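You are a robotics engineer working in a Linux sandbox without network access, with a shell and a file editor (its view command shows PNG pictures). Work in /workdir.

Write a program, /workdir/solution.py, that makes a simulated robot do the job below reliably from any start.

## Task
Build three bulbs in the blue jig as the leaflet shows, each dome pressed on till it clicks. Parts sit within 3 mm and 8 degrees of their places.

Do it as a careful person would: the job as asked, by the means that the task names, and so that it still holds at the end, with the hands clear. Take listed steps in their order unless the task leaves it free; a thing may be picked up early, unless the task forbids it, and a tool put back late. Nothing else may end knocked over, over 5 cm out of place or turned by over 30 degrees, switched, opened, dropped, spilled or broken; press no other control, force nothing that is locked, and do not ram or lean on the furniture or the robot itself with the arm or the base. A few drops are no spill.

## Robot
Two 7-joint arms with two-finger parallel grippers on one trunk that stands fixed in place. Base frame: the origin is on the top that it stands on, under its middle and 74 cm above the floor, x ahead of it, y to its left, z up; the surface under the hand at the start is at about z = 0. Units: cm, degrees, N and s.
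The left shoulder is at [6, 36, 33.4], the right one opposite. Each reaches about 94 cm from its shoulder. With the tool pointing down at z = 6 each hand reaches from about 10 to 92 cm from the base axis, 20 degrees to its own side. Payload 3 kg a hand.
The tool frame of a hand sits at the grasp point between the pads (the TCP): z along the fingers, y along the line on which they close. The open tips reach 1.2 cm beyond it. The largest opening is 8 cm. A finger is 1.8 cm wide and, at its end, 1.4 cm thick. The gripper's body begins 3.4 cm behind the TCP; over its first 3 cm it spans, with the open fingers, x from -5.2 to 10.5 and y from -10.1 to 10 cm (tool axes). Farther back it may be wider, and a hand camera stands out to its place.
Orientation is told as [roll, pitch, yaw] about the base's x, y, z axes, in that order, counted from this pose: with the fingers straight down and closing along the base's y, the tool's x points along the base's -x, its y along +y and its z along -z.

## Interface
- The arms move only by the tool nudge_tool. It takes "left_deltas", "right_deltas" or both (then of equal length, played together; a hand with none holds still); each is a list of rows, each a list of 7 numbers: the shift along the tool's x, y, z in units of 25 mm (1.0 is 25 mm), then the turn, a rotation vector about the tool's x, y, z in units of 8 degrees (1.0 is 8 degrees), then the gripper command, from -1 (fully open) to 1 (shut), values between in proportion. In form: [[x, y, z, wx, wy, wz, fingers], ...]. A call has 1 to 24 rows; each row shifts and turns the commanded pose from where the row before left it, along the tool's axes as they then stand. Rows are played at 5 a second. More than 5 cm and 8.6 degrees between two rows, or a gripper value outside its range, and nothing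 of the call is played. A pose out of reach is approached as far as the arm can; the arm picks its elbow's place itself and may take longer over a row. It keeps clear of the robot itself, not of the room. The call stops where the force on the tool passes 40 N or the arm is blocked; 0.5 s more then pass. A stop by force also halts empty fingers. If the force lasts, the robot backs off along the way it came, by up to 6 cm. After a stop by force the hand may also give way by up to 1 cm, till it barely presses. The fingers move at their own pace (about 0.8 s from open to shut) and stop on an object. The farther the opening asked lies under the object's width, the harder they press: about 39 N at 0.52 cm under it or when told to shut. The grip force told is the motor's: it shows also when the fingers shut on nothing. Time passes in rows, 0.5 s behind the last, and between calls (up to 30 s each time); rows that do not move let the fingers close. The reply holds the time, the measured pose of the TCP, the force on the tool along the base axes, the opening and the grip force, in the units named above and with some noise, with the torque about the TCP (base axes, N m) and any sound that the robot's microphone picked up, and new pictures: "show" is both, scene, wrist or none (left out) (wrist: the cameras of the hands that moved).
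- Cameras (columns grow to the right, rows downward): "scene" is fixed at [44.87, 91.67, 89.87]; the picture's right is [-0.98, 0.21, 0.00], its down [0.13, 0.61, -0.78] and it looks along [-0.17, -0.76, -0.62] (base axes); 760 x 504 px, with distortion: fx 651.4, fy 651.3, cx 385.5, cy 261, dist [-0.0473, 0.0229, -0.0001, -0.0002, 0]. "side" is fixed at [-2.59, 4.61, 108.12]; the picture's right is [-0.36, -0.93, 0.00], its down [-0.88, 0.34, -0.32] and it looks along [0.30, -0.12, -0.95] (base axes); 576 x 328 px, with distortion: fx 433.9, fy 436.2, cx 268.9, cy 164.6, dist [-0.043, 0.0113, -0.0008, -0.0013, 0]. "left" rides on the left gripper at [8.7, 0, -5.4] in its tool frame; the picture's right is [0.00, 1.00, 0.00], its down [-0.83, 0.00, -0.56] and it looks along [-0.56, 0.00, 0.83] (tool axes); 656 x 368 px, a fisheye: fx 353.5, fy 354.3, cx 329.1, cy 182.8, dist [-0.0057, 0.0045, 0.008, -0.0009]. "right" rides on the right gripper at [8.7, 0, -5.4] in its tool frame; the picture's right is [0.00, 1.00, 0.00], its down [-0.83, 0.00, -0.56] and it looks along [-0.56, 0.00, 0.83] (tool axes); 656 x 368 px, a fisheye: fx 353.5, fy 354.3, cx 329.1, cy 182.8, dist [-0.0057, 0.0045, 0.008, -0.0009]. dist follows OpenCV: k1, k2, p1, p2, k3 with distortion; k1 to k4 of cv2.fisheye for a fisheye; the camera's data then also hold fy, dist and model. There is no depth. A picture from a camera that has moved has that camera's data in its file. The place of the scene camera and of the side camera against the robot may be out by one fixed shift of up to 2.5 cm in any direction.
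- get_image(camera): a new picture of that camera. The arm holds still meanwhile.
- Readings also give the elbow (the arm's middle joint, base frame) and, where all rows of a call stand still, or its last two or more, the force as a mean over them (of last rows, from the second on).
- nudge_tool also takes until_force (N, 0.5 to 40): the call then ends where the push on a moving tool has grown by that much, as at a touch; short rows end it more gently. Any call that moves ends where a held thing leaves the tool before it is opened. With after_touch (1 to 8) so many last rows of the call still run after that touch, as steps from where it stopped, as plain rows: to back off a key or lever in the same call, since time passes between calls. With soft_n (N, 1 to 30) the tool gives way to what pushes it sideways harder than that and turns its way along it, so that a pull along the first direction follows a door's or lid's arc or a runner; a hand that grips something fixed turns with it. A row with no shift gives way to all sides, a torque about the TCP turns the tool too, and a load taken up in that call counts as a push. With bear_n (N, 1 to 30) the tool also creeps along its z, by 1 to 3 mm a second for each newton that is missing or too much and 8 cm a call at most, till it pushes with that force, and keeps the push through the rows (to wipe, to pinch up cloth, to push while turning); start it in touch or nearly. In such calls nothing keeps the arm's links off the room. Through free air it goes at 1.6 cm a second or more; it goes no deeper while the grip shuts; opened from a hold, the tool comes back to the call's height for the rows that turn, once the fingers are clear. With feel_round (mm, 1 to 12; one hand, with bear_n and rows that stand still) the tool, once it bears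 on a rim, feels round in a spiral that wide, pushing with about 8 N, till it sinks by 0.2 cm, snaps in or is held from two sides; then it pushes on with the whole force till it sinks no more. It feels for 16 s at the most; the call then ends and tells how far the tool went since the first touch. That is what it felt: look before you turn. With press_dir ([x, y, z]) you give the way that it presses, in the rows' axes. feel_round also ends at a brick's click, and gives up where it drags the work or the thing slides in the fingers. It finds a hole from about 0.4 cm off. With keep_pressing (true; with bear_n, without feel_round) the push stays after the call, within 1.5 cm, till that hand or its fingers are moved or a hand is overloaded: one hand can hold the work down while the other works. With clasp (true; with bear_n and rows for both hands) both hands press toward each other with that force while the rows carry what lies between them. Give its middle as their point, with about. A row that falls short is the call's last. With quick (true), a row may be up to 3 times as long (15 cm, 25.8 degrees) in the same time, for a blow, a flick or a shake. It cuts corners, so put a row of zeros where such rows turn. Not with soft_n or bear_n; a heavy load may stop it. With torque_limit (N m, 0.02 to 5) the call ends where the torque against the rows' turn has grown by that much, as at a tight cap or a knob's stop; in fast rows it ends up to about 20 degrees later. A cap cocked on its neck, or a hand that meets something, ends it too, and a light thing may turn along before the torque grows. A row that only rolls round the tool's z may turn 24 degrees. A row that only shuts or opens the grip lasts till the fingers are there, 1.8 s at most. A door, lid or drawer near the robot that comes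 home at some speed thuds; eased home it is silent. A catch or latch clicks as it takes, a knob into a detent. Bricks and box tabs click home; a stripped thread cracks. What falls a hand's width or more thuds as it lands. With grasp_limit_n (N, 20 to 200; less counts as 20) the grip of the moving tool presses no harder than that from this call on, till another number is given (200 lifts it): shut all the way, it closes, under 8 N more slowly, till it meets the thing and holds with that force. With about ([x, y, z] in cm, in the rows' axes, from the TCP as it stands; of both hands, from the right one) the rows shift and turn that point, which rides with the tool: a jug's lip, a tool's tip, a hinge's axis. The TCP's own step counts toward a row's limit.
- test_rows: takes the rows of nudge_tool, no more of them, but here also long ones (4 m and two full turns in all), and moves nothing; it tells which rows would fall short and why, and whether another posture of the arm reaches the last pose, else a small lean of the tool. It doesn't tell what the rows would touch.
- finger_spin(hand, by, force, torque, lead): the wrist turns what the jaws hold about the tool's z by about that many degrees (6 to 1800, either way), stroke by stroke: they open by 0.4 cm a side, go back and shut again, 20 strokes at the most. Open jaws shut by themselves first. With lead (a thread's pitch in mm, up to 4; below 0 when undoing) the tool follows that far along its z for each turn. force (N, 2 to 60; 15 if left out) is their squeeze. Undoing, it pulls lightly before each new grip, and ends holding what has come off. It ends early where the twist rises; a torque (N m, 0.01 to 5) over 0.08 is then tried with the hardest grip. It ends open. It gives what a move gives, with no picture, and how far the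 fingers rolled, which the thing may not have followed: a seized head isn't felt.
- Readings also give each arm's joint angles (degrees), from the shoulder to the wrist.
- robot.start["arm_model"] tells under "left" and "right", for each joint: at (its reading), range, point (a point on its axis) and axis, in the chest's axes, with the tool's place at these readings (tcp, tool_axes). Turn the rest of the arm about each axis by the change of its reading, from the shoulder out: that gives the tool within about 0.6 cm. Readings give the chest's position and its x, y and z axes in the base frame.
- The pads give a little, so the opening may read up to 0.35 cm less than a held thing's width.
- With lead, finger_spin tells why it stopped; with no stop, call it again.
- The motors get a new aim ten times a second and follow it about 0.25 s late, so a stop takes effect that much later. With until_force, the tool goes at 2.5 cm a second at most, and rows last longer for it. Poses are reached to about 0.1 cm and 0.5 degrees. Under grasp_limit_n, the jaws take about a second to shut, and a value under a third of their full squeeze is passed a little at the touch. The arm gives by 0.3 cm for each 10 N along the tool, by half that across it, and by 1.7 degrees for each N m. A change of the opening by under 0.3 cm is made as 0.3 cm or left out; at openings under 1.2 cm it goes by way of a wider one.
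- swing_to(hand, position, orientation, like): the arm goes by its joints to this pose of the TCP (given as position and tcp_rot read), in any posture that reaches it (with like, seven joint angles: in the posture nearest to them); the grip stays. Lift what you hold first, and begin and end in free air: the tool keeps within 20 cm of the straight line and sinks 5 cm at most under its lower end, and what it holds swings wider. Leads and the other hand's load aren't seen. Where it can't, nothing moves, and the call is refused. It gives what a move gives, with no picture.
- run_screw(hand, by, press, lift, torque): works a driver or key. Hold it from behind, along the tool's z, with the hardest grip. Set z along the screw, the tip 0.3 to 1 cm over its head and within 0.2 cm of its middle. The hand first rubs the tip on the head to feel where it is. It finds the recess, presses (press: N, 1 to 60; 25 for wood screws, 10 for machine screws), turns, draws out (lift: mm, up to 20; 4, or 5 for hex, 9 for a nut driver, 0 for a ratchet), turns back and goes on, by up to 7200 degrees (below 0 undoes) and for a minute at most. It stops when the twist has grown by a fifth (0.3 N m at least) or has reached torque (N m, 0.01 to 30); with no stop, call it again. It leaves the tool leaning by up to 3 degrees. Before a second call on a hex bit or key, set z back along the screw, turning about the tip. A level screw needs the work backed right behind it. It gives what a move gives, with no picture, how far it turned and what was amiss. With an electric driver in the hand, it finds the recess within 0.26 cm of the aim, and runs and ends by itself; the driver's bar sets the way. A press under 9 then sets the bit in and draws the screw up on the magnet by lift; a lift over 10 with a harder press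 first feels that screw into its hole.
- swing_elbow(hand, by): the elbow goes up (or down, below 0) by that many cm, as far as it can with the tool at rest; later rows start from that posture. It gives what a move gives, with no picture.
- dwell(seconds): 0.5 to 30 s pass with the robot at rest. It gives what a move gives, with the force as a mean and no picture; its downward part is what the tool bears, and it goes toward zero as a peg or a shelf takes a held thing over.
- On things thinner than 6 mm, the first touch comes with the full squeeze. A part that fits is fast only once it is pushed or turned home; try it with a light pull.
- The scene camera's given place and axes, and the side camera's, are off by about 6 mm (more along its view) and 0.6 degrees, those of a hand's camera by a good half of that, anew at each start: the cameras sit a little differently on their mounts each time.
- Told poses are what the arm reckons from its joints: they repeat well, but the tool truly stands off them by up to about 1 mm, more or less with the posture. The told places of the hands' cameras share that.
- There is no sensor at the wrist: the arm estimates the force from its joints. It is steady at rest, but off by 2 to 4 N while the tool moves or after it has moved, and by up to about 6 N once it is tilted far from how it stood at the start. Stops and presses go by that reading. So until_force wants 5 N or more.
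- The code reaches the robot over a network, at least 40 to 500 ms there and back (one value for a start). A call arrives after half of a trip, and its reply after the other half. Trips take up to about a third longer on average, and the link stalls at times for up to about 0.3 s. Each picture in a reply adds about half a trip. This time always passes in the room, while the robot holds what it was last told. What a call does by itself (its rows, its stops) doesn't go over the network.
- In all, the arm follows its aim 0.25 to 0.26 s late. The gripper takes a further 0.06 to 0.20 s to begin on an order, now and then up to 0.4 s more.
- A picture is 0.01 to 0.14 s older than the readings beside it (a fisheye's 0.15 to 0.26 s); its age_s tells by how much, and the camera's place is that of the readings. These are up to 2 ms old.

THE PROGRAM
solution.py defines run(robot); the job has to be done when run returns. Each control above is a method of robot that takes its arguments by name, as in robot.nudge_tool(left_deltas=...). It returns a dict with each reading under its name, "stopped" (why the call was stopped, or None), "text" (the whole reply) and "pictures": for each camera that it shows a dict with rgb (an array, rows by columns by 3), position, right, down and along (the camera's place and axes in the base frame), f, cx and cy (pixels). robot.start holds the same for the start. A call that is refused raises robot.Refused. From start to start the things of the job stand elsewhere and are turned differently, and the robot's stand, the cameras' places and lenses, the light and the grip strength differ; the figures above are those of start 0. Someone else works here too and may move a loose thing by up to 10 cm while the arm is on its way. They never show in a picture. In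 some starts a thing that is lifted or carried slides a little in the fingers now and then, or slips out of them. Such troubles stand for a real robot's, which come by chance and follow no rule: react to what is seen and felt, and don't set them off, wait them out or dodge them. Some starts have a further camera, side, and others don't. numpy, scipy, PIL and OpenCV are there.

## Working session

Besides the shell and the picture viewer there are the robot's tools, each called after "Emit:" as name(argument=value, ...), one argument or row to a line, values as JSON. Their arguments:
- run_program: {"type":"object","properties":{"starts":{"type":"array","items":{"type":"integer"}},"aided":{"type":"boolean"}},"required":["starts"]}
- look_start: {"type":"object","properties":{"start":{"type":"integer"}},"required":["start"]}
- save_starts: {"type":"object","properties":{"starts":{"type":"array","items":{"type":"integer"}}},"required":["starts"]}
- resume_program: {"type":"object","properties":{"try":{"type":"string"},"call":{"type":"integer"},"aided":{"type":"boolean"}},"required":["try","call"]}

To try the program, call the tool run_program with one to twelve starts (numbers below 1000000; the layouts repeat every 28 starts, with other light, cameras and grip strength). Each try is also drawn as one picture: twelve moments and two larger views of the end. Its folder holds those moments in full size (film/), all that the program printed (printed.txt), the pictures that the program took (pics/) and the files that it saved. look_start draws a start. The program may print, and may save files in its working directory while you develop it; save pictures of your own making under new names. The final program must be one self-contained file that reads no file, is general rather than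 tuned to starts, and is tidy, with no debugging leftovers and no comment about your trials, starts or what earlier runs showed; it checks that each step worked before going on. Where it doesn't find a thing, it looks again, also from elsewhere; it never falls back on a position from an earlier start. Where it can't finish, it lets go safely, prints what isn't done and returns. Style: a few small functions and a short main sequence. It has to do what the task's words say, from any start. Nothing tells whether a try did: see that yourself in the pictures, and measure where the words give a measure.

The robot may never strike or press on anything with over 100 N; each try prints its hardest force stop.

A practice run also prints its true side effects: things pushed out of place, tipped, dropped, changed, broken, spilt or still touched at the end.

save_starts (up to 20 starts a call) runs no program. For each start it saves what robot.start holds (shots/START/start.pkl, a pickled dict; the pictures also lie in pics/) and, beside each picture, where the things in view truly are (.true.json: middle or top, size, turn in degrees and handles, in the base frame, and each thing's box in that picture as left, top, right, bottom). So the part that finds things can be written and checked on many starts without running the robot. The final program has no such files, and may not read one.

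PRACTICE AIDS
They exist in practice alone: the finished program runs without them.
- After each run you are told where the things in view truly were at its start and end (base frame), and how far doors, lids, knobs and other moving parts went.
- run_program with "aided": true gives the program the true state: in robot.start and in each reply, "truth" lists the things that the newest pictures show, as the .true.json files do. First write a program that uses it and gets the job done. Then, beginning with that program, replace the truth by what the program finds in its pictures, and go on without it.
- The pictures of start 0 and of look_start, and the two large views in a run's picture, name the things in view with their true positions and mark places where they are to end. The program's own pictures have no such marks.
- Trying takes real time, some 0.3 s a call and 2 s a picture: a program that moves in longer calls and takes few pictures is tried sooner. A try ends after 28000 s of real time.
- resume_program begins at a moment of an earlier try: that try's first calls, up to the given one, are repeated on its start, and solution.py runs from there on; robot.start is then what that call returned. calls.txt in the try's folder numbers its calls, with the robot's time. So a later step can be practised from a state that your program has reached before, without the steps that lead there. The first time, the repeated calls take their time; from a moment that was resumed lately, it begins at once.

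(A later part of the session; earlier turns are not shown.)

```bash
cd /workdir && wc -l src/*.py && cat src/10_geom.py src/20_cam.py src/30_kin.py src/35_solids.py
```

```text
   90 src/10_geom.py
   97 src/20_cam.py
   91 src/30_kin.py
   87 src/35_solids.py
  246 src/40_arm.py
  111 src/50_edges.py
  126 src/55_shapes.py
  242 src/60_find.py
  119 src/65_bench.py
  158 src/70_plan.py
  114 src/75_look.py
 1481 total
from copy import copy
from itertools import islice

import cv2
import numpy as np
from scipy import ndimage
from scipy.optimize import least_squares
from scipy.sparse.csgraph import dijkstra
from scipy.spatial.transform import Rotation

# ---------------------------------------------------------------- geometry (cm, degrees)

X, Y, Z = np.eye(3)
DOWN = np.diag([-1.0, 1.0, -1.0])


def unit(v):
    return v / np.maximum(np.linalg.norm(v, axis=-1, keepdims=True), 1e-12)


def turn(axis, angle):
    """Rotation matrix (or a stack of them) about a unit axis."""
    return Rotation.from_rotvec(np.multiply.outer(np.radians(angle), axis)).as_matrix()


def pose(position=(0, 0, 0), rotation=None):
    T = np.eye(4)
    T[:3, 3] = position
    if rotation is not None:
        T[:3, :3] = rotation
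    return T


def apply(T, points):
    return np.asarray(points) @ T[:3, :3].T + T[:3, 3]


def inv(T):
    return pose(-T[:3, :3].T @ T[:3, 3], T[:3, :3].T)


def shifted(T, by):
    return pose(by) @ T


def twist(v):
    """The pose given by a shift and a rotation vector in degrees."""
    return pose(v[:3], Rotation.from_rotvec(v[3:], degrees=True).as_matrix())


def rotvec(R):
    return Rotation.from_matrix(R).as_rotvec(degrees=True)


def gap(A, B):
    """Distance and angle between two poses."""
    return np.linalg.norm(A[:3, 3] - B[:3, 3]), np.linalg.norm(rotvec(A[:3, :3].T @ B[:3, :3]))


def between(A, B, share):
    spin = Rotation.from_rotvec(share * rotvec(A[:3, :3].T @ B[:3, :3]), degrees=True)
    return pose(A[:3, 3] + share * (B[:3, 3] - A[:3, 3]), A[:3, :3] @ spin.as_matrix())


def pointing(yaw, lean=0.0):
    """The tool's axes, fingers down and camera behind as seen along yaw, the tips leaning toward the camera."""
    return turn(Z, yaw) @ DOWN @ turn(Y, lean)


def yaw_of(v):
    return np.degrees(np.arctan2(v[1], v[0]))


def tilt_of(T):
    return np.degrees(np.arccos(np.clip(T[2, 2], -1, 1)))


def wrap(angle, period=360):
    return (angle + period / 2) % period - period / 2


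def circle(radius, z, n=48):
    a = np.arange(n) * 2 * np.pi / n
    return np.stack([radius * np.cos(a), radius * np.sin(a), np.full(n, z)], 1)


def grid(*axes):
    return np.stack(np.meshgrid(*axes, indexing='ij'), -1).reshape(-1, len(axes)).astype(float)


# ---------------------------------------------------------------- cameras

class View:
    """A picture with its camera. T is the camera's pose: x right, y down, z along."""

    def __init__(self, picture):
        rgb = np.asarray(picture['rgb'], np.float32) + 1
        some = rgb[::4, ::4].reshape(-1, 3)
        colourful = np.ptp(some, axis=1) / some.mean(1)
        greys = some[colourful < max(0.35, np.percentile(colourful, 20))]
        cast = np.median(greys / greys.mean(1, keepdims=True), 0)
        self.rgb = rgb / cast * (80 / np.percentile(greys.mean(1), 45))     # the top comes out a grey of about 80
        self.grey = self.rgb.mean(2)
        smooth = cv2.GaussianBlur(self.rgb, (0, 0), 0.8)
        r, g, b = np.moveaxis(smooth / (smooth.sum(2, keepdims=True) + 40), 2, 0)
        self.blue, self.green = b - 0.7 * r - 0.3 * g, g - np.maximum(r, b)
        self.yellow, self.red = np.minimum(r, g) - b, r - np.maximum(g, b)
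        self.hidden = np.zeros(self.grey.shape, np.uint8)
        self.f = np.array([picture['f'], picture.get('fy', picture['f'])], float)
        self.c = np.array([picture['cx'], picture['cy']], float)
        self.k = np.array(picture.get('dist', np.zeros(5)), float)
        self.fisheye = picture.get('model') == 'fisheye'
        axes = np.array([picture['right'], picture['down'], picture['along']], float).T
        self.told = pose(picture['position'], Rotation.from_matrix(axes).as_matrix())
        self.T = self.told

    @property
    def eye(self):
        return self.T[:3, 3]

    def bend(self, theta):
        """Distance from the picture's centre, in focal lengths, of a ray at this angle."""
        k = self.k
        if self.fisheye:
            t = theta ** 2
            return theta * (1 + t * (k[0] + t * (k[1] + t * (k[2] + t * k[3]))))
        r = np.tan(np.minimum(theta, 1.1))
        return r * (1 + r ** 2 * (k[0] + r ** 2 * k[1]))

    def project(self, points):
        p = (np.asarray(points) - self.T[:3, 3]) @ self.T[:3, :3]
        r = np.maximum(np.hypot(p[..., 0], p[..., 1]), 1e-9)
        theta = np.minimum(np.arctan2(r, p[..., 2]), 1.6)
        return p[..., :2] * (self.bend(theta) / r)[..., None] * self.f + self.c

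    def rays(self, pixels):
        d = (np.asarray(pixels, float) - self.c) / self.f
        r = np.maximum(np.linalg.norm(d, axis=-1), 1e-9)
        angles = np.linspace(0, 1.4 if self.fisheye else 1.1, 600)
        theta = np.interp(r, self.bend(angles), angles)
        local = np.concatenate([d * (np.sin(theta) / r)[..., None], np.cos(theta)[..., None]], -1)
        return local @ self.T[:3, :3].T

    def on_level(self, pixels, z):
        """Where the rays through these pixels meet the level plane at height z."""
        d = self.rays(pixels)
        return self.T[:3, 3] + d * ((z - self.T[2, 3]) / np.minimum(d[..., 2], -1e-3))[..., None]

    def hide(self, points):
        """Marks the part of the picture that a thing with these corners covers."""
        pixels = np.clip(self.project(points), -500, 1500).round().astype(np.int32)
        cv2.fillConvexPoly(self.hidden, cv2.convexHull(pixels), 1)

    def hide_balls(self, balls):
        offsets = balls[:, :3] - self.eye
        for ball, offset in zip(balls, offsets):
            if offset @ self.T[:3, 2] > ball[3]:
                across = unit(np.cross(offset, self.T[:3, 0]))
                self.hide(ball[:3] + circle(ball[3], 0, 12) @ [across, np.cross(unit(offset), across), Z])

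    def scale(self, point):
        """Pixels for each cm at the point."""
        return self.f[0] / np.linalg.norm(point - self.eye)

    def patch(self, image, point, size, fineness):
        """A square of the picture round the point, size cm wide, and what takes points to its pixels."""
        zoom, middle, n = fineness / self.scale(point), self.project(point), int(size * fineness)
        if zoom < 0.8:
            image = cv2.GaussianBlur(image, (0, 0), 0.4 / zoom)
        pixels = middle + (grid(range(n), range(n))[:, ::-1].reshape(n, n, 2) - n // 2) / zoom
        return sample(image, pixels), pixels, lambda points: (self.project(points) - middle) * zoom + n // 2

    def shows(self, pixels):
        x, y = np.moveaxis(np.round(pixels).astype(int), -1, 0)
        rows, columns = self.hidden.shape
        inside = (x > 1) & (x < columns - 2) & (y > 1) & (y < rows - 2)
        return inside & (self.hidden[y * inside, x * inside] == 0)


def sample(image, pixels):
    """The picture's values at (sub)pixels of any shape."""
    flat = np.asarray(pixels, np.float32).reshape(-1, 2)
    rows = np.resize(flat, (-(-len(flat) // 1024), 1024, 2))
    out = cv2.remap(image, rows, None, cv2.INTER_LINEAR, borderMode=cv2.BORDER_REPLICATE)
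    return out.reshape((-1,) + image.shape[2:])[:len(flat)].reshape(pixels.shape[:-1] + image.shape[2:])


# ---------------------------------------------------------------- arm kinematics

class Chain:
    """An arm's kinematics, from robot.start['arm_model']. Joint angles are as read."""

    def __init__(self, model, chest):
        points, axes = np.array(model['point']) + chest, unit(np.array(model['axis']))
        tcp = np.array(model['tcp']) + chest
        for j in range(6, -1, -1):      # stretch the arm straight up, where all readings are 0
            R = turn(axes[j], -model['at'][j])
            points[j + 1:] = (points[j + 1:] - points[j]) @ R.T + points[j]
            axes[j + 1:] = axes[j + 1:] @ R.T
            tcp = R @ (tcp - points[j]) + points[j]
        self.points, self.axes, self.tcp = points, np.round(axes), tcp
        self.shoulder = points[0]
        self.signs = self.axes.sum(1)
        self.low, self.high = np.array(model['range']).T

    def frames(self, q):
        """For postures q (n, 7): how each link has moved from the stretched arm (n, 7, 4, 4)."""
        q = np.atleast_2d(q)
        out = np.zeros((len(q), 7, 4, 4))
        T = np.eye(4)
        for j in range(7):
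            step = np.tile(np.eye(4), (len(q), 1, 1))
            step[:, :3, :3] = turn(self.axes[j], q[:, j])
            step[:, :3, 3] = self.points[j] - step[:, :3, :3] @ self.points[j]
            T = out[:, j] = T @ step
        return out

    def tool(self, q):
        return self.frames(q)[:, 6] @ pose(self.tcp)

    def balls(self, q):
        """The balls round the links (n, m, 4)."""
        F = self.frames(q)[:, LINK_BALLS[:, 0].astype(int)]
        centres = np.einsum('nmij,mj->nmi', F[..., :3, :3], LINK_BALLS[:, 1:4] + self.shoulder) + F[..., :3, 3]
        return np.concatenate([centres, np.broadcast_to(LINK_BALLS[:, 4:], centres.shape[:2] + (1,))], -1)

    def slack(self, q):
        """How far each posture keeps from the nearest end of a joint's range."""
        return np.minimum(q - self.low, self.high - q).min(-1)

    def postures(self, T, step=4.0):
        """The postures that reach T, in closed form for each of many angles of the last joint."""
        upper, fore = self.points[3] - self.points[0], self.points[4] - self.points[3]
        q7 = np.tile(np.arange(self.low[6], self.high[6], step), 2)
        R6 = T[:3, :3] @ turn(Z, -q7 * self.signs[6])
        reach = T[:3, 3] - R6 @ (self.tcp - self.points[4]) - self.shoulder
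        with np.errstate(invalid='ignore', divide='ignore'):
            bend = np.arccos(((reach ** 2).sum(1) - upper @ upper - fore @ fore)
                             / (2 * np.linalg.norm(upper) * np.linalg.norm(fore)))
            q4 = np.degrees(bend + np.arctan2(upper[0], upper[2]) - np.arctan2(fore[0], fore[2]))
            in4 = turn(Y, -np.nan_to_num(q4)) @ upper + fore
            in6 = np.einsum('nji,nj->ni', R6, reach)
            spread = np.arccos(in4[:, 2] / np.hypot(in6[:, 0], in6[:, 2]))
        q6 = np.degrees(np.repeat([1, -1], len(q7) // 2) * spread - np.arctan2(in6[:, 0], in6[:, 2]))
        ok = np.isfinite(q4 + q6)
        if not ok.any():
            return np.zeros((0, 7))
        q4, q6, q7, in4, in6, R6 = (a[ok] for a in (q4, q6, q7, in4, in6, R6))
        q5 = yaw_of(in4.T) - yaw_of(np.einsum('nij,nj->in', turn(Y, q6), in6))
        R3 = R6 @ turn(Y, -q6) @ turn(Z, -q5) @ turn(Y, -q4)
        q1, q3 = yaw_of(R3[:, :, 2].T), yaw_of([-R3[:, 2, 0], R3[:, 2, 1]])
        q2 = np.degrees(np.arccos(np.clip(R3[:, 2, 2], -1, 1)))
        q = np.vstack([np.stack([q1, q2, q3, q4, q5, q6, q7 * self.signs[6]], 1),
                       np.stack([q1 + 180, -q2, q3 + 180, q4, q5, q6, q7 * self.signs[6]], 1)]) * self.signs
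        middle = (self.low + self.high) / 2
        q = wrap(q - middle) + middle
        return q[self.slack(q) > 0]

    def follow(self, q, T, lever=25.0, slack=1.0):
        """The postures near q (n, 7) that come nearest to T, and whether each of them gets there."""
        q = np.array(q, float, ndmin=2)
        for _ in range(15):
            F = self.frames(q)
            tcp = F[:, 6, :3, :3] @ self.tcp + F[:, 6, :3, 3]
            spin = Rotation.from_matrix(T[..., :3, :3] @ F[:, 6, :3, :3].transpose(0, 2, 1)).as_rotvec()
            error = np.hstack([T[..., :3, 3] - tcp, lever * spin])
            size = np.linalg.norm(error, axis=1)
            if size.max() < 0.02:
                break
            axes = np.einsum('njab,jb->nja', F[..., :3, :3], self.axes)
            points = np.einsum('njab,jb->nja', F[..., :3, :3], self.points) + F[..., :3, 3]
            J = np.concatenate([np.cross(axes, tcp[:, None] - points), lever * axes], 2)
            error *= np.minimum(1, 5 / np.maximum(size, 1e-9))[:, None]
            pull = np.linalg.solve(J.transpose(0, 2, 1) @ J + 0.5 * np.eye(6), error[..., None])
            q = np.clip(q + np.degrees(J @ pull)[..., 0], self.low + slack, self.high - slack)
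        return q, size < 0.1


# ---------------------------------------------------------------- solids and clearance

def box(T, x, y, z):
    """A box in the frame T, from its spans along the axes."""
    spans = np.array([x, y, z], float)
    return inv(T @ pose(spans.mean(1))), (spans[:, 1] - spans[:, 0]) / 2


def drum(T, radius, z):
    """A cylinder round the z axis of the frame T."""
    return inv(T @ pose([0, 0, np.mean(z)])), np.array([radius, (z[1] - z[0]) / 2])


def clearance(balls, solids, cap=8.0):
    """How far each set of balls (..., n, 4: centre and radius) keeps from the solids, up to cap."""
    least = np.full(balls.shape[:-1], cap)
    centres = balls[..., :3].reshape(-1, 3)
    low, high = centres.min(0), centres.max(0)
    for to_solid, half in solids:
        middle = inv(to_solid)[:3, 3]
        if np.linalg.norm(middle - np.clip(middle, low, high)) > np.linalg.norm(half) + cap + 7:
            continue
        p = np.abs(apply(to_solid, balls[..., :3]))
        if len(half) == 2:
            p = np.stack([np.hypot(p[..., 0], p[..., 1]), p[..., 2]], -1)
        p -= half
        depth = np.linalg.norm(np.maximum(p, 0), axis=-1) + np.minimum(p.max(-1), 0)
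        least = np.minimum(least, depth - balls[..., 3])
    return least.min(-1)


def balls_of(points, radius):
    return np.hstack([points, np.full((len(points), 1), radius)])


def carried(T, balls):
    """Balls moved by a pose or by each of a stack of poses."""
    centres = np.einsum('...ij,nj->...ni', T[..., :3, :3], balls[:, :3]) + T[..., None, :3, 3]
    return np.concatenate([centres, np.broadcast_to(balls[:, 3:], centres.shape[:-1] + (1,))], -1)


PALM = np.vstack([
    balls_of(grid([-1.3, 1.3], np.linspace(-9.5, 9.5, 11), [-4.1]), 0.75),
    balls_of(grid([0], np.linspace(-8.2, 8.2, 7), [-5.8, -8.6]), 2.25),
    balls_of(grid([-4.3], [-0.8, 0.8], [-5.1, -7.0]), 1.05),
    balls_of(grid([9.3], [-0.6, 0.6], [-5.4]), 0.85),
    [[8.9, 0, -6.3, 1.8], [6, 0, -8, 1.5], [0, 0, -10.5, 3.3], [0, 0, -14, 4.6]],
    balls_of(grid([0], [-6.5, 6.5], [-13]), 2.6)])


def finger_balls(opening):
    pad = balls_of(grid([-0.55, 0.55], opening / 2 + np.array([0.35, 1.05]), [0.85, -0.2]), 0.4)
    root = balls_of(grid([0], [opening / 2 + 1.4], [-1.4, -2.6]), 1.2)
    return np.vstack([pad, root, pad * [1, -1, 1, 1], root * [1, -1, 1, 1]])


def hand_balls(opening):
    return np.vstack([PALM, finger_balls(opening)])


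def lowest(balls):
    return (balls[..., 2] - balls[..., 3]).min(-1)


# Balls round the links of the stretched arm: link, place from the shoulder, radius.
LINK_BALLS = np.array([
    [0, 0, 0, -15, 6], [0, 0, 0, -8, 6.3], [0, 0, 0, 0, 6.3], [0, 0, 7, 0, 6], [0, 0, -7, 0, 6],
    [1, 0, 0, 8, 6.5], [1, 0, 0, 15, 6], [2, 0, 0, 21, 6], [2, 3, 0, 27, 6],
    [2, 8.25, 5.5, 31.6, 5.8], [2, 8.25, -5.5, 31.6, 5.8], [3, 4, 0, 37, 6], [3, 0, 0, 42, 5.7],
    [4, 0, 0, 48, 5.5], [4, 0, 0, 55, 6], [4, 0, 5, 62, 4], [4, 0, -5, 62, 4],
    [4, 0, 6, 70, 5.3], [4, 0, -6, 70, 5.3], [4, 0, 0, 70, 5.3],
    [5, -8.8, 0, 68, 4.8], [5, -8.8, 0, 73, 4.8]], float)


def apart(balls, others):
    """The least gap between each set of balls (n, a, 4) and the others (n or 1, b, 4)."""
    offsets = balls[:, :, None, :3] - others[:, None, :, :3]
    return (np.sqrt((offsets ** 2).sum(-1)) - balls[:, :, None, 3] - others[:, None, :, 3]).min((1, 2))


def level(height):
    return box(pose(), (-30, 120), (-200, 200), (-20, height))


WALL = box(pose(), (74, 120), (-200, 200), (0, 150))
MAST = [drum(pose(), 5.3, (0, 6)), box(pose(), (-12, 7.6), (-3.4, 3.4), (5, 11)),
        box(pose([0, 0, 10], turn(Y, -10)), (-7, 1), (-2.5, 2.5), (0, 110))]
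```

```bash
cd /workdir && cat src/40_arm.py src/50_edges.py
```

```text
# ---------------------------------------------------------------- moving an arm

LOOSE_HEIGHT = 7.4      # no loose part stands higher
TRAVEL_MARGIN = 1.5
PARKED = np.array([-80, -10, 0, 105, 0, 65, 0.0])       # folded away, high and to the arm's own side


class Stuck(Exception):
    """A step can't be done as it was planned."""


def hide_fingers(view, tool, opening):
    for section in ([(-0.25, 1.4), (1.6, 1.4), (-0.25, -1.0), (1.9, -0.5)],
                    [(0, -0.5), (1.8, -0.3), (2.9, -2.0), (2.9, -3.4), (0.6, -3.4)]):
        corners = np.array([(x, opening / 2 + y, z) for y, z in section for x in (-1.15, 1.15)])
        for side in (1, -1):
            view.hide(apply(tool, corners * [1, side, 1]))


class Arm:
    def __init__(self, robot, reading, name):
        self.robot, self.reading, self.name = robot, reading, name
        self.chain = Chain(reading['arm_model'][name], self.told('chest position'))
        self.base = self.chain.shoulder * [1, 1, 0]
        self.side = np.sign(self.base[1])
        self.camera = inv(self.tool) @ View(reading['pictures'][name]).told
        self.mount = np.eye(4)              # how the camera really sits against its told place
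        self.opening = 8.0
        self.held = None                    # the part between the fingers, its pose in the tool's frame
        self.other = None
        self.failed = []                    # postures that the arm didn't get to

    def told(self, key):
        return np.array(self.reading[key], float)

    @property
    def tool(self):
        angles = self.told(self.name + '_tcp_rot')
        return pose(self.told(self.name + '_position'), Rotation.from_euler('xyz', angles, True).as_matrix() @ DOWN)

    @property
    def joints(self):
        return self.told(self.name + '_joint angles')

    @property
    def width(self):
        return float(self.reading[self.name + '_width'])

    @property
    def holds(self):
        return self.held is not None and self.width > 0.6 * self.held.kind.width

    def call(self, control, **arguments):
        try:
            reply = getattr(self.robot, control)(**arguments)
        except self.robot.Refused as refusal:
            raise Stuck(f'{control} was refused: {refusal}') from None
        self.reading.update(reply)
        return reply

    def nudge(self, steps, **options):
        grip = float(np.clip(1 - self.opening / 4, -1, 1))
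        rows = [[float(v) for v in np.r_[step[:3] / 2.5, step[3:] / 8]] + [grip] for step in steps]
        return self.call('nudge_tool', **{self.name + '_deltas': rows}, **options)

    def move(self, T, stride=3.0, **options):
        """Goes to T in a straight line."""
        start = self.tool
        distance, angle = gap(start, T)
        n = int(np.clip(np.ceil(max(distance / stride, angle / 6)), 1, 24))
        way = [between(start, T, i / n) for i in range(n + 1)]
        steps = [inv(a) @ b for a, b in zip(way, way[1:])]
        return self.nudge([np.r_[step[:3, 3], rotvec(step[:3, :3])] for step in steps], **options)

    def grip(self, opening, force=20):
        self.opening = opening
        self.nudge([np.zeros(6)], grasp_limit_n=force)

    def settle(self, T):
        """Goes to T and takes up what is left over."""
        for _ in range(3):
            reply = self.move(T)
            distance, angle = gap(self.tool, T)
            if reply['stopped'] or distance < 0.05 and angle < 0.5:
                break
        if reply['stopped'] or distance > 0.3 or angle > 2:
            raise Stuck(f"the {self.name} hand didn't get to its place: {reply['stopped']}")

    def look(self):
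        self.call('dwell', seconds=0.5)
        view = View(self.call('get_image', camera=self.name)['pictures'][self.name])
        view.T = view.told @ self.mount
        return view

    def hide_robot(self, view):
        hide_fingers(view, self.tool, self.width)
        view.hide_balls(np.vstack([self.chain.balls(self.joints)[0, :15], self.other.balls(self.other.joints)]))
        for base in (self.base, self.other.base):
            view.hide(base + np.vstack([circle(7, 0), circle(5.5, 14), grid([-14, -2], [-9.5, 9.5], [0, 2])]))
        view.hide(np.vstack([circle(5, 0), circle(5, 5)]))
        view.hide(grid([-12, 7.6], [-3, 3], [8, 11]))

    @property
    def load(self):
        return carried(self.held.T, self.held.kind.balls) if self.held else np.zeros((0, 4))

    def balls(self, q):
        hand = carried(self.chain.tool(q)[0], PALM[PALM[:, 3] > 1])
        return np.vstack([self.chain.balls(q)[0], hand, balls_of(self.chain.tool(q)[:, :3, 3], 5)])

    def leeway(self, q, hand, solids, other):
        """The room that each posture has to spare against the robot, and with its links against the solids."""
        links = self.chain.balls(q)
        fore = np.concatenate([links[:, LINK_BALLS[:, 0] >= 4], carried(self.chain.tool(q), hand)], 1)
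        bases = [drum(pose(arm.base), 10.3, (-5, 19)) for arm in (self, self.other)]
        bulky = fore[:, fore[0, :, 3] > 1]
        return np.min([clearance(links[:, 7:], solids) - 2, clearance(fore, bases),
                       apart(bulky, links[:, LINK_BALLS[:, 0] <= 1]) - 3,
                       apart(np.concatenate([links[:, 5:13], bulky], 1), self.other.balls(other)[None]) - 4.5], 0)

    def posture(self, poses, hand, solids):
        """The easiest posture at the first of the poses from which the tool can pass through all, and its cost."""
        q = self.chain.postures(poses[-1], 6)
        cost = np.abs(q[:, [2, 4]]).sum(1) / 150 + np.abs(q - self.joints).max(1) / 200
        for failed in self.failed:
            cost += 6 * (np.abs(q - failed).max(1) < 30)
        order = np.argsort(cost + np.maximum(14 - self.chain.slack(q), 0) / 4)
        for batch in filter(len, (order[:6], order[6:60:2])):
            at, slack, leeway = q[batch], 99.0, 99.0
            for T in poses[::-1]:
                at, there = self.chain.follow(at, T)
                slack = np.minimum(slack, self.chain.slack(at) * there)
                leeway = np.minimum(leeway, self.leeway(at, hand, solids, PARKED))
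            total = cost[batch] + np.maximum(14 - slack, 0) / 4 + np.maximum(2 - leeway, 0)
            total[(slack < 2.5) | (leeway < 0)] = np.inf
            if np.isfinite(total.min()):
                return at[total.argmin()], total.min()
        return None, np.inf

    def room(self, q, solids, ends):
        """The room to spare in each posture on the way. Away from the ends it keeps above all loose parts."""
        tools, hand = self.chain.tool(q), hand_balls(self.width)
        balls = carried(tools, np.vstack([hand, self.load]))
        away = np.linalg.norm(tools[:, None, :2, 3] - ends[:, :2], axis=2).min(1) > 7
        return np.minimum(np.minimum(clearance(balls, solids), lowest(balls) - LOOSE_HEIGHT * away) - TRAVEL_MARGIN,
                          self.leeway(q, hand, solids, self.other.joints) + 0.7)

    def swing_room(self, a, b, solids, ends):
        """The least room on a swing from a to b, if the tool keeps near enough to the straight line."""
        q = np.linspace(a, b, int(np.abs(b - a).max() / 1.5) + 3)
        way = self.chain.tool(q)[:, :3, 3]
        chord = np.linspace(way[0], way[-1], 30)
        if (np.linalg.norm(way[:, None] - chord, axis=2).min(1).max() > 16
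                or way[:, 2].min() < min(way[0, 2], way[-1, 2]) - 3.5):
            return -np.inf
        return self.room(q, solids, ends).min()

    def waypoints(self, ends, scattered):
        """The two end postures, and others by way of which the arm might get from one to the other."""
        tools = self.chain.tool(ends)
        raised = [self.chain.follow(ends, pose(shift) @ tools, lever, 6)[0] for shift, lever in (
            (4 * Z, 25), (9 * Z, 25), (9 * Z, 2), (17 * Z, 10), (30 * Z, 5), ([10, 0, 10], 10), ([-10, 0, 10], 10),
            ([8, 20 * self.side, 14], 5), ([5, -20 * self.side, 14], 5))]
        hubs = [[q1, -25, 0, 125, 0, 80, q7] for q1 in range(-90, 91, 45) for q7 in (-100, 20)]
        middles = ends.mean(0) + grid([0], [-25, 0], [0], [-25, -50], [0], [0, 30], [0])
        shares = np.clip(np.linspace(-0.5, 1.5, scattered), 0, 1)[:, None]
        anywhere = ends[0] + shares * (ends[1] - ends[0]) + np.random.default_rng(0).normal(0, 22, (scattered, 7))
        return np.vstack([ends, np.clip(np.vstack([*raised, hubs, middles, anywhere]),
                                        self.chain.low + 2, self.chain.high - 2)])

    def route(self, goal, solids):
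        """Postures that lead to the goal by clear swings."""
        for scattered in (0, 100):
            nodes = self.waypoints(np.array([self.joints, goal]), scattered)
            ends = self.chain.tool(nodes[:2])[:, :3, 3]
            room = self.room(nodes, solids, ends)
            nodes = nodes[(room > min(0, *room[:2]) - 0.1)]
            places = self.chain.tool(nodes)[:, :3, 3]
            cost = 1 + np.abs(nodes[:, None] - nodes).max(2) / 90 + np.linalg.norm(places[:, None] - places, axis=2) / 25
            clear = set()
            for _ in range(300):
                before = dijkstra(cost, indices=1, return_predecessors=True)[1]
                path = [0]
                while path[-1] not in (1, -9999):
                    path.append(before[path[-1]])
                if path[-1] != 1:
                    break
                for i, j in set(zip(path, path[1:])) - clear:
                    least = min(0, room[0] if i == 0 else 0, room[1] if j == 1 else 0) - 0.1
                    if self.swing_room(nodes[i], nodes[j], solids, ends) < least:
                        cost[i, j] = cost[j, i] = 0
                        break
                    clear.add((i, j))
                else:
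                    return nodes[path[1:]]
        raise Stuck('there is no clear way')

    def travel(self, q, solids, T=None):
        """Swings to the posture q, which has the tool at T."""
        self.failed.append(q)
        way = self.route(q, solids)
        tools = self.chain.tool(way)
        tools[-1] = tools[-1] if T is None else T
        for posture, tool in zip(way, tools):
            angles = Rotation.from_matrix(tool[:3, :3] @ DOWN).as_euler('xyz', True)
            reply = self.call('swing_to', hand=self.name, position=tool[:3, 3].tolist(),
                              orientation=angles.tolist(), like=posture.tolist())
            if reply['stopped'] or gap(self.tool, tool)[0] > 1:
                if self.held and not self.holds:
                    self.failed.pop()
                raise Stuck(f"the {self.name} arm was stopped on its way: {reply['stopped']}")
        self.failed.pop()

    @property
    def parked(self):
        return bool(np.abs(self.joints - PARKED).max() < 10)

    def park(self, solids):
        if not self.parked:
            self.travel(PARKED, solids)

    def viewpoint(self, point, distance, solids, dislike):
        """The handiest posture and tool pose from which the camera looks at the point, and their cost."""
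        outward = yaw_of(point - self.base)
        level_lean = np.degrees(np.arcsin(-self.camera[0, 2]))
        options = []
        for swivel, tilt, bearing in grid(range(-150, 181, 30), [0, 12, 24, 34], range(0, 360, 60)):
            if tilt or not bearing:
                R = turn(turn(Z, outward + swivel + bearing) @ Y, tilt) @ pointing(outward + swivel, level_lean)
                options.append((dislike(swivel, tilt, R), pose(point - R @ apply(self.camera, distance * Z), R)))
        best, hand = (8.0, None, None), hand_balls(self.width)
        for extra, T in sorted(options, key=lambda option: option[0]):
            if extra > best[0] - 0.7:
                break
            if clearance(carried(T, hand), solids + [level(LOOSE_HEIGHT)]) > TRAVEL_MARGIN + 0.3:
                q, cost = self.posture([T], hand, solids)
                if cost + extra < best[0] and self.sees(q, T, point):
                    best = cost + extra, q, T
        return best

    def sees(self, q, T, point):
        """Whether no part of the robot stands in the line of sight."""
        sight = balls_of(np.linspace(apply(T, self.camera[:3, 3]), point, 12)[1:], 1.0)[None]
        others = np.vstack([self.chain.balls(q)[0, :13], self.other.balls(PARKED)])
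        bases = [drum(pose(arm.base), 6.5, (0, 15)) for arm in (self, self.other)]
        return min(apart(sight, others[None])[0], clearance(sight, bases + MAST)[0]) > 0
# ---------------------------------------------------------------- fitting outlines to pictures
# A shape is a function of the eye's place in the thing's frame. It gives the edges that can be seen
# from there as rows of [point, direction across the edge toward its brighter side].

GLARE = 0.4     # by about so many pixels, bright things may look larger or smaller all round


def edge(points, tangents, brighter, eye):
    across = unit(np.cross(tangents, points - eye))
    return np.stack([points, across * np.sign((across * brighter).sum(1))[:, None]], 1)


def hoop(radius, z, brighter, eye, n=48, centre=0.0):
    """A level circle, brighter on its outside (1) or its inside (-1)."""
    out = circle(1.0, 0.0, n)
    return edge(centre + radius * out + z * Z, out[:, [1, 0, 2]] * [-1, 1, 0], brighter * out, eye)


def line(a, b, brighter, eye, n):
    a, b = np.array(a, float), np.array(b, float)
    return edge(a + np.outer((np.arange(n) + 0.5) / n, b - a), b - a, brighter, eye)


def lathe_outline(profile, eye, n=48):
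    """The outline of a bright, convex, turned thing, given its (r, z) corners from bottom to top."""
    steps = np.diff(profile, axis=0)
    normals = unit(steps[:, ::-1] * [1, -1])
    out = circle(1.0, 0.0, n)
    rest = normals[:, 1] * eye[2] - (normals * profile[:-1]).sum(1)
    facing = np.outer(normals[:, 0], out @ eye) + rest[:, None] > 0
    k, a = np.nonzero(facing[:-1] != facing[1:])
    outward = normals[k] + normals[k + 1]
    edges = [edge(profile[k + 1, :1] * out[a] + profile[k + 1, 1:] * Z, out[a][:, [1, 0, 2]] * [-1, 1, 0],
                  -outward[:, :1] * out[a] - outward[:, 1:] * Z, eye)]
    cosines = -rest / np.where(normals[:, 0] > 0, normals[:, 0] * np.hypot(*eye[:2]) + 1e-9, np.nan)
    for k in np.flatnonzero(np.abs(cosines) < 1):
        count = max(round(np.linalg.norm(steps[k]) * n / 18), 1)
        along = profile[k] + np.outer((np.arange(count) + 0.5) / count, steps[k])
        for angle in np.arctan2(eye[1], eye[0]) + np.arccos(cosines[k]) * np.array([-1, 1]):
            plane = np.array([[np.cos(angle), np.sin(angle), 0], Z])
            edges.append(np.stack([along @ plane, np.tile(-normals[k] @ plane, (count, 1))], 1))
    return np.concatenate(edges)


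def passes(edges, eye, z, centre=0.0):
    """How far from the axis the lines of sight to the edges cross the height z."""
    points = edges[:, 0]
    crossing = points + (eye - points) * ((z - points[:, 2]) / (eye[2] - points[:, 2]))[:, None]
    return np.linalg.norm((crossing - centre)[:, :2], axis=1)


def find_edges(view, image, edges, T, reach):
    """Looks for each edge within reach (pixels) of where the pose T in the camera's frame puts it.

    Gives the normal of the plane of sight through it, whether it is in view and whether it was found."""
    points, across = apply(T, edges[:, 0]), edges[:, 1] @ T[:3, :3].T
    pixel = np.linalg.norm(points, axis=1, keepdims=True) / view.f[0]
    sideways = np.cross(unit(points), across)
    offsets = np.arange(-reach - 1.5, reach + 1.6, 0.5)
    spots = points[:, None, None] + pixel[:, None, None] * (
        offsets[:, None, None] * across[:, None, None] + np.array([[-1.0], [0], [1]]) * sideways[:, None, None])
    pixels = view.project(apply(view.T, spots))
    slope = 2 * ndimage.gaussian_filter1d(sample(image, pixels).mean(2), 1.2, 1, order=1)
    before, here, after = slope[:, 2:-4], slope[:, 3:-3], slope[:, 4:-2]
    peaks = here * (here >= before) * (here > after) * view.shows(pixels[:, 3:-3, 1])
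    rows = np.arange(len(edges))
    best = (peaks * np.exp(-0.5 * (offsets[3:-3] / reach) ** 2)).argmax(1)
    a, b, c = before[rows, best], here[rows, best], after[rows, best]
    shift = offsets[3:-3][best] + np.clip(0.25 * (a - c) / np.minimum(a - 2 * b + c, -1e-6), -0.5, 0.5)
    normals = unit(np.cross(sideways, points + shift[:, None] * pixel * across))
    shown = view.shows(pixels[:, len(offsets) // 2, 1])
    return normals, shown, shown & (peaks[rows, best] > 3)


def fit_edges(sights, places, spread, reaches):
    """Fits parameters x, which are expected within spread of 0, to the pictures.

    sights lists (view, image, shape); places(x) gives the pose of each shape in its camera's frame.
    Returns x, the share of the edges in view that match, and the share of the edges in view."""
    spread = np.r_[spread, GLARE]
    x = np.zeros(len(spread))
    for reach in reaches:
        seen = []
        for (view, image, shape), T in zip(sights, places(x[:-1])):
            edges = shape(inv(T)[:3, 3])
            normals, shown, found = find_edges(view, image, edges, T, reach)
            seen.append((edges[found, 0], normals[found] * view.f[0], shown))

        def misses(x):
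            return x[-1] + np.concatenate([(unit(apply(T, points)) * normals).sum(1)
                                           for (points, normals, _), T in zip(seen, places(x[:-1]))])

        start = misses(x)
        slopes = np.stack([(misses(x + 1e-3 * step) - start) * 1e3 for step in np.diag(spread)], 1)
        left = start
        for tolerance in np.geomspace(reach, max(reach / 5, 0.4), 4):
            weighted = slopes.T / (1 + (left / tolerance) ** 2) / 0.8 ** 2
            step = -np.linalg.solve(weighted @ slopes + np.eye(len(x)), weighted @ start + x / spread)
            left = start + slopes @ step
        x = x + step * spread
    shown = np.concatenate([s for _, _, s in seen])
    return x[:-1], (np.abs(left) < 1).sum() / max(shown.sum(), 1), shown.mean()


def fit_pose(view, shape, T, spread, reaches=(5, 3, 2), image=None, pivot=0.0):
    """The pose near T at which the shape fits best; spread is along and about the base's axes."""
    centre = pose(apply(T, pivot * Z))
    to_camera, rest = inv(view.T) @ centre, inv(centre) @ T
    x, match, shown = fit_edges([(view, view.grey if image is None else image, shape)],
                                lambda x: [to_camera @ twist(x) @ rest], spread, reaches)
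    return centre @ twist(x) @ rest, match, shown
```

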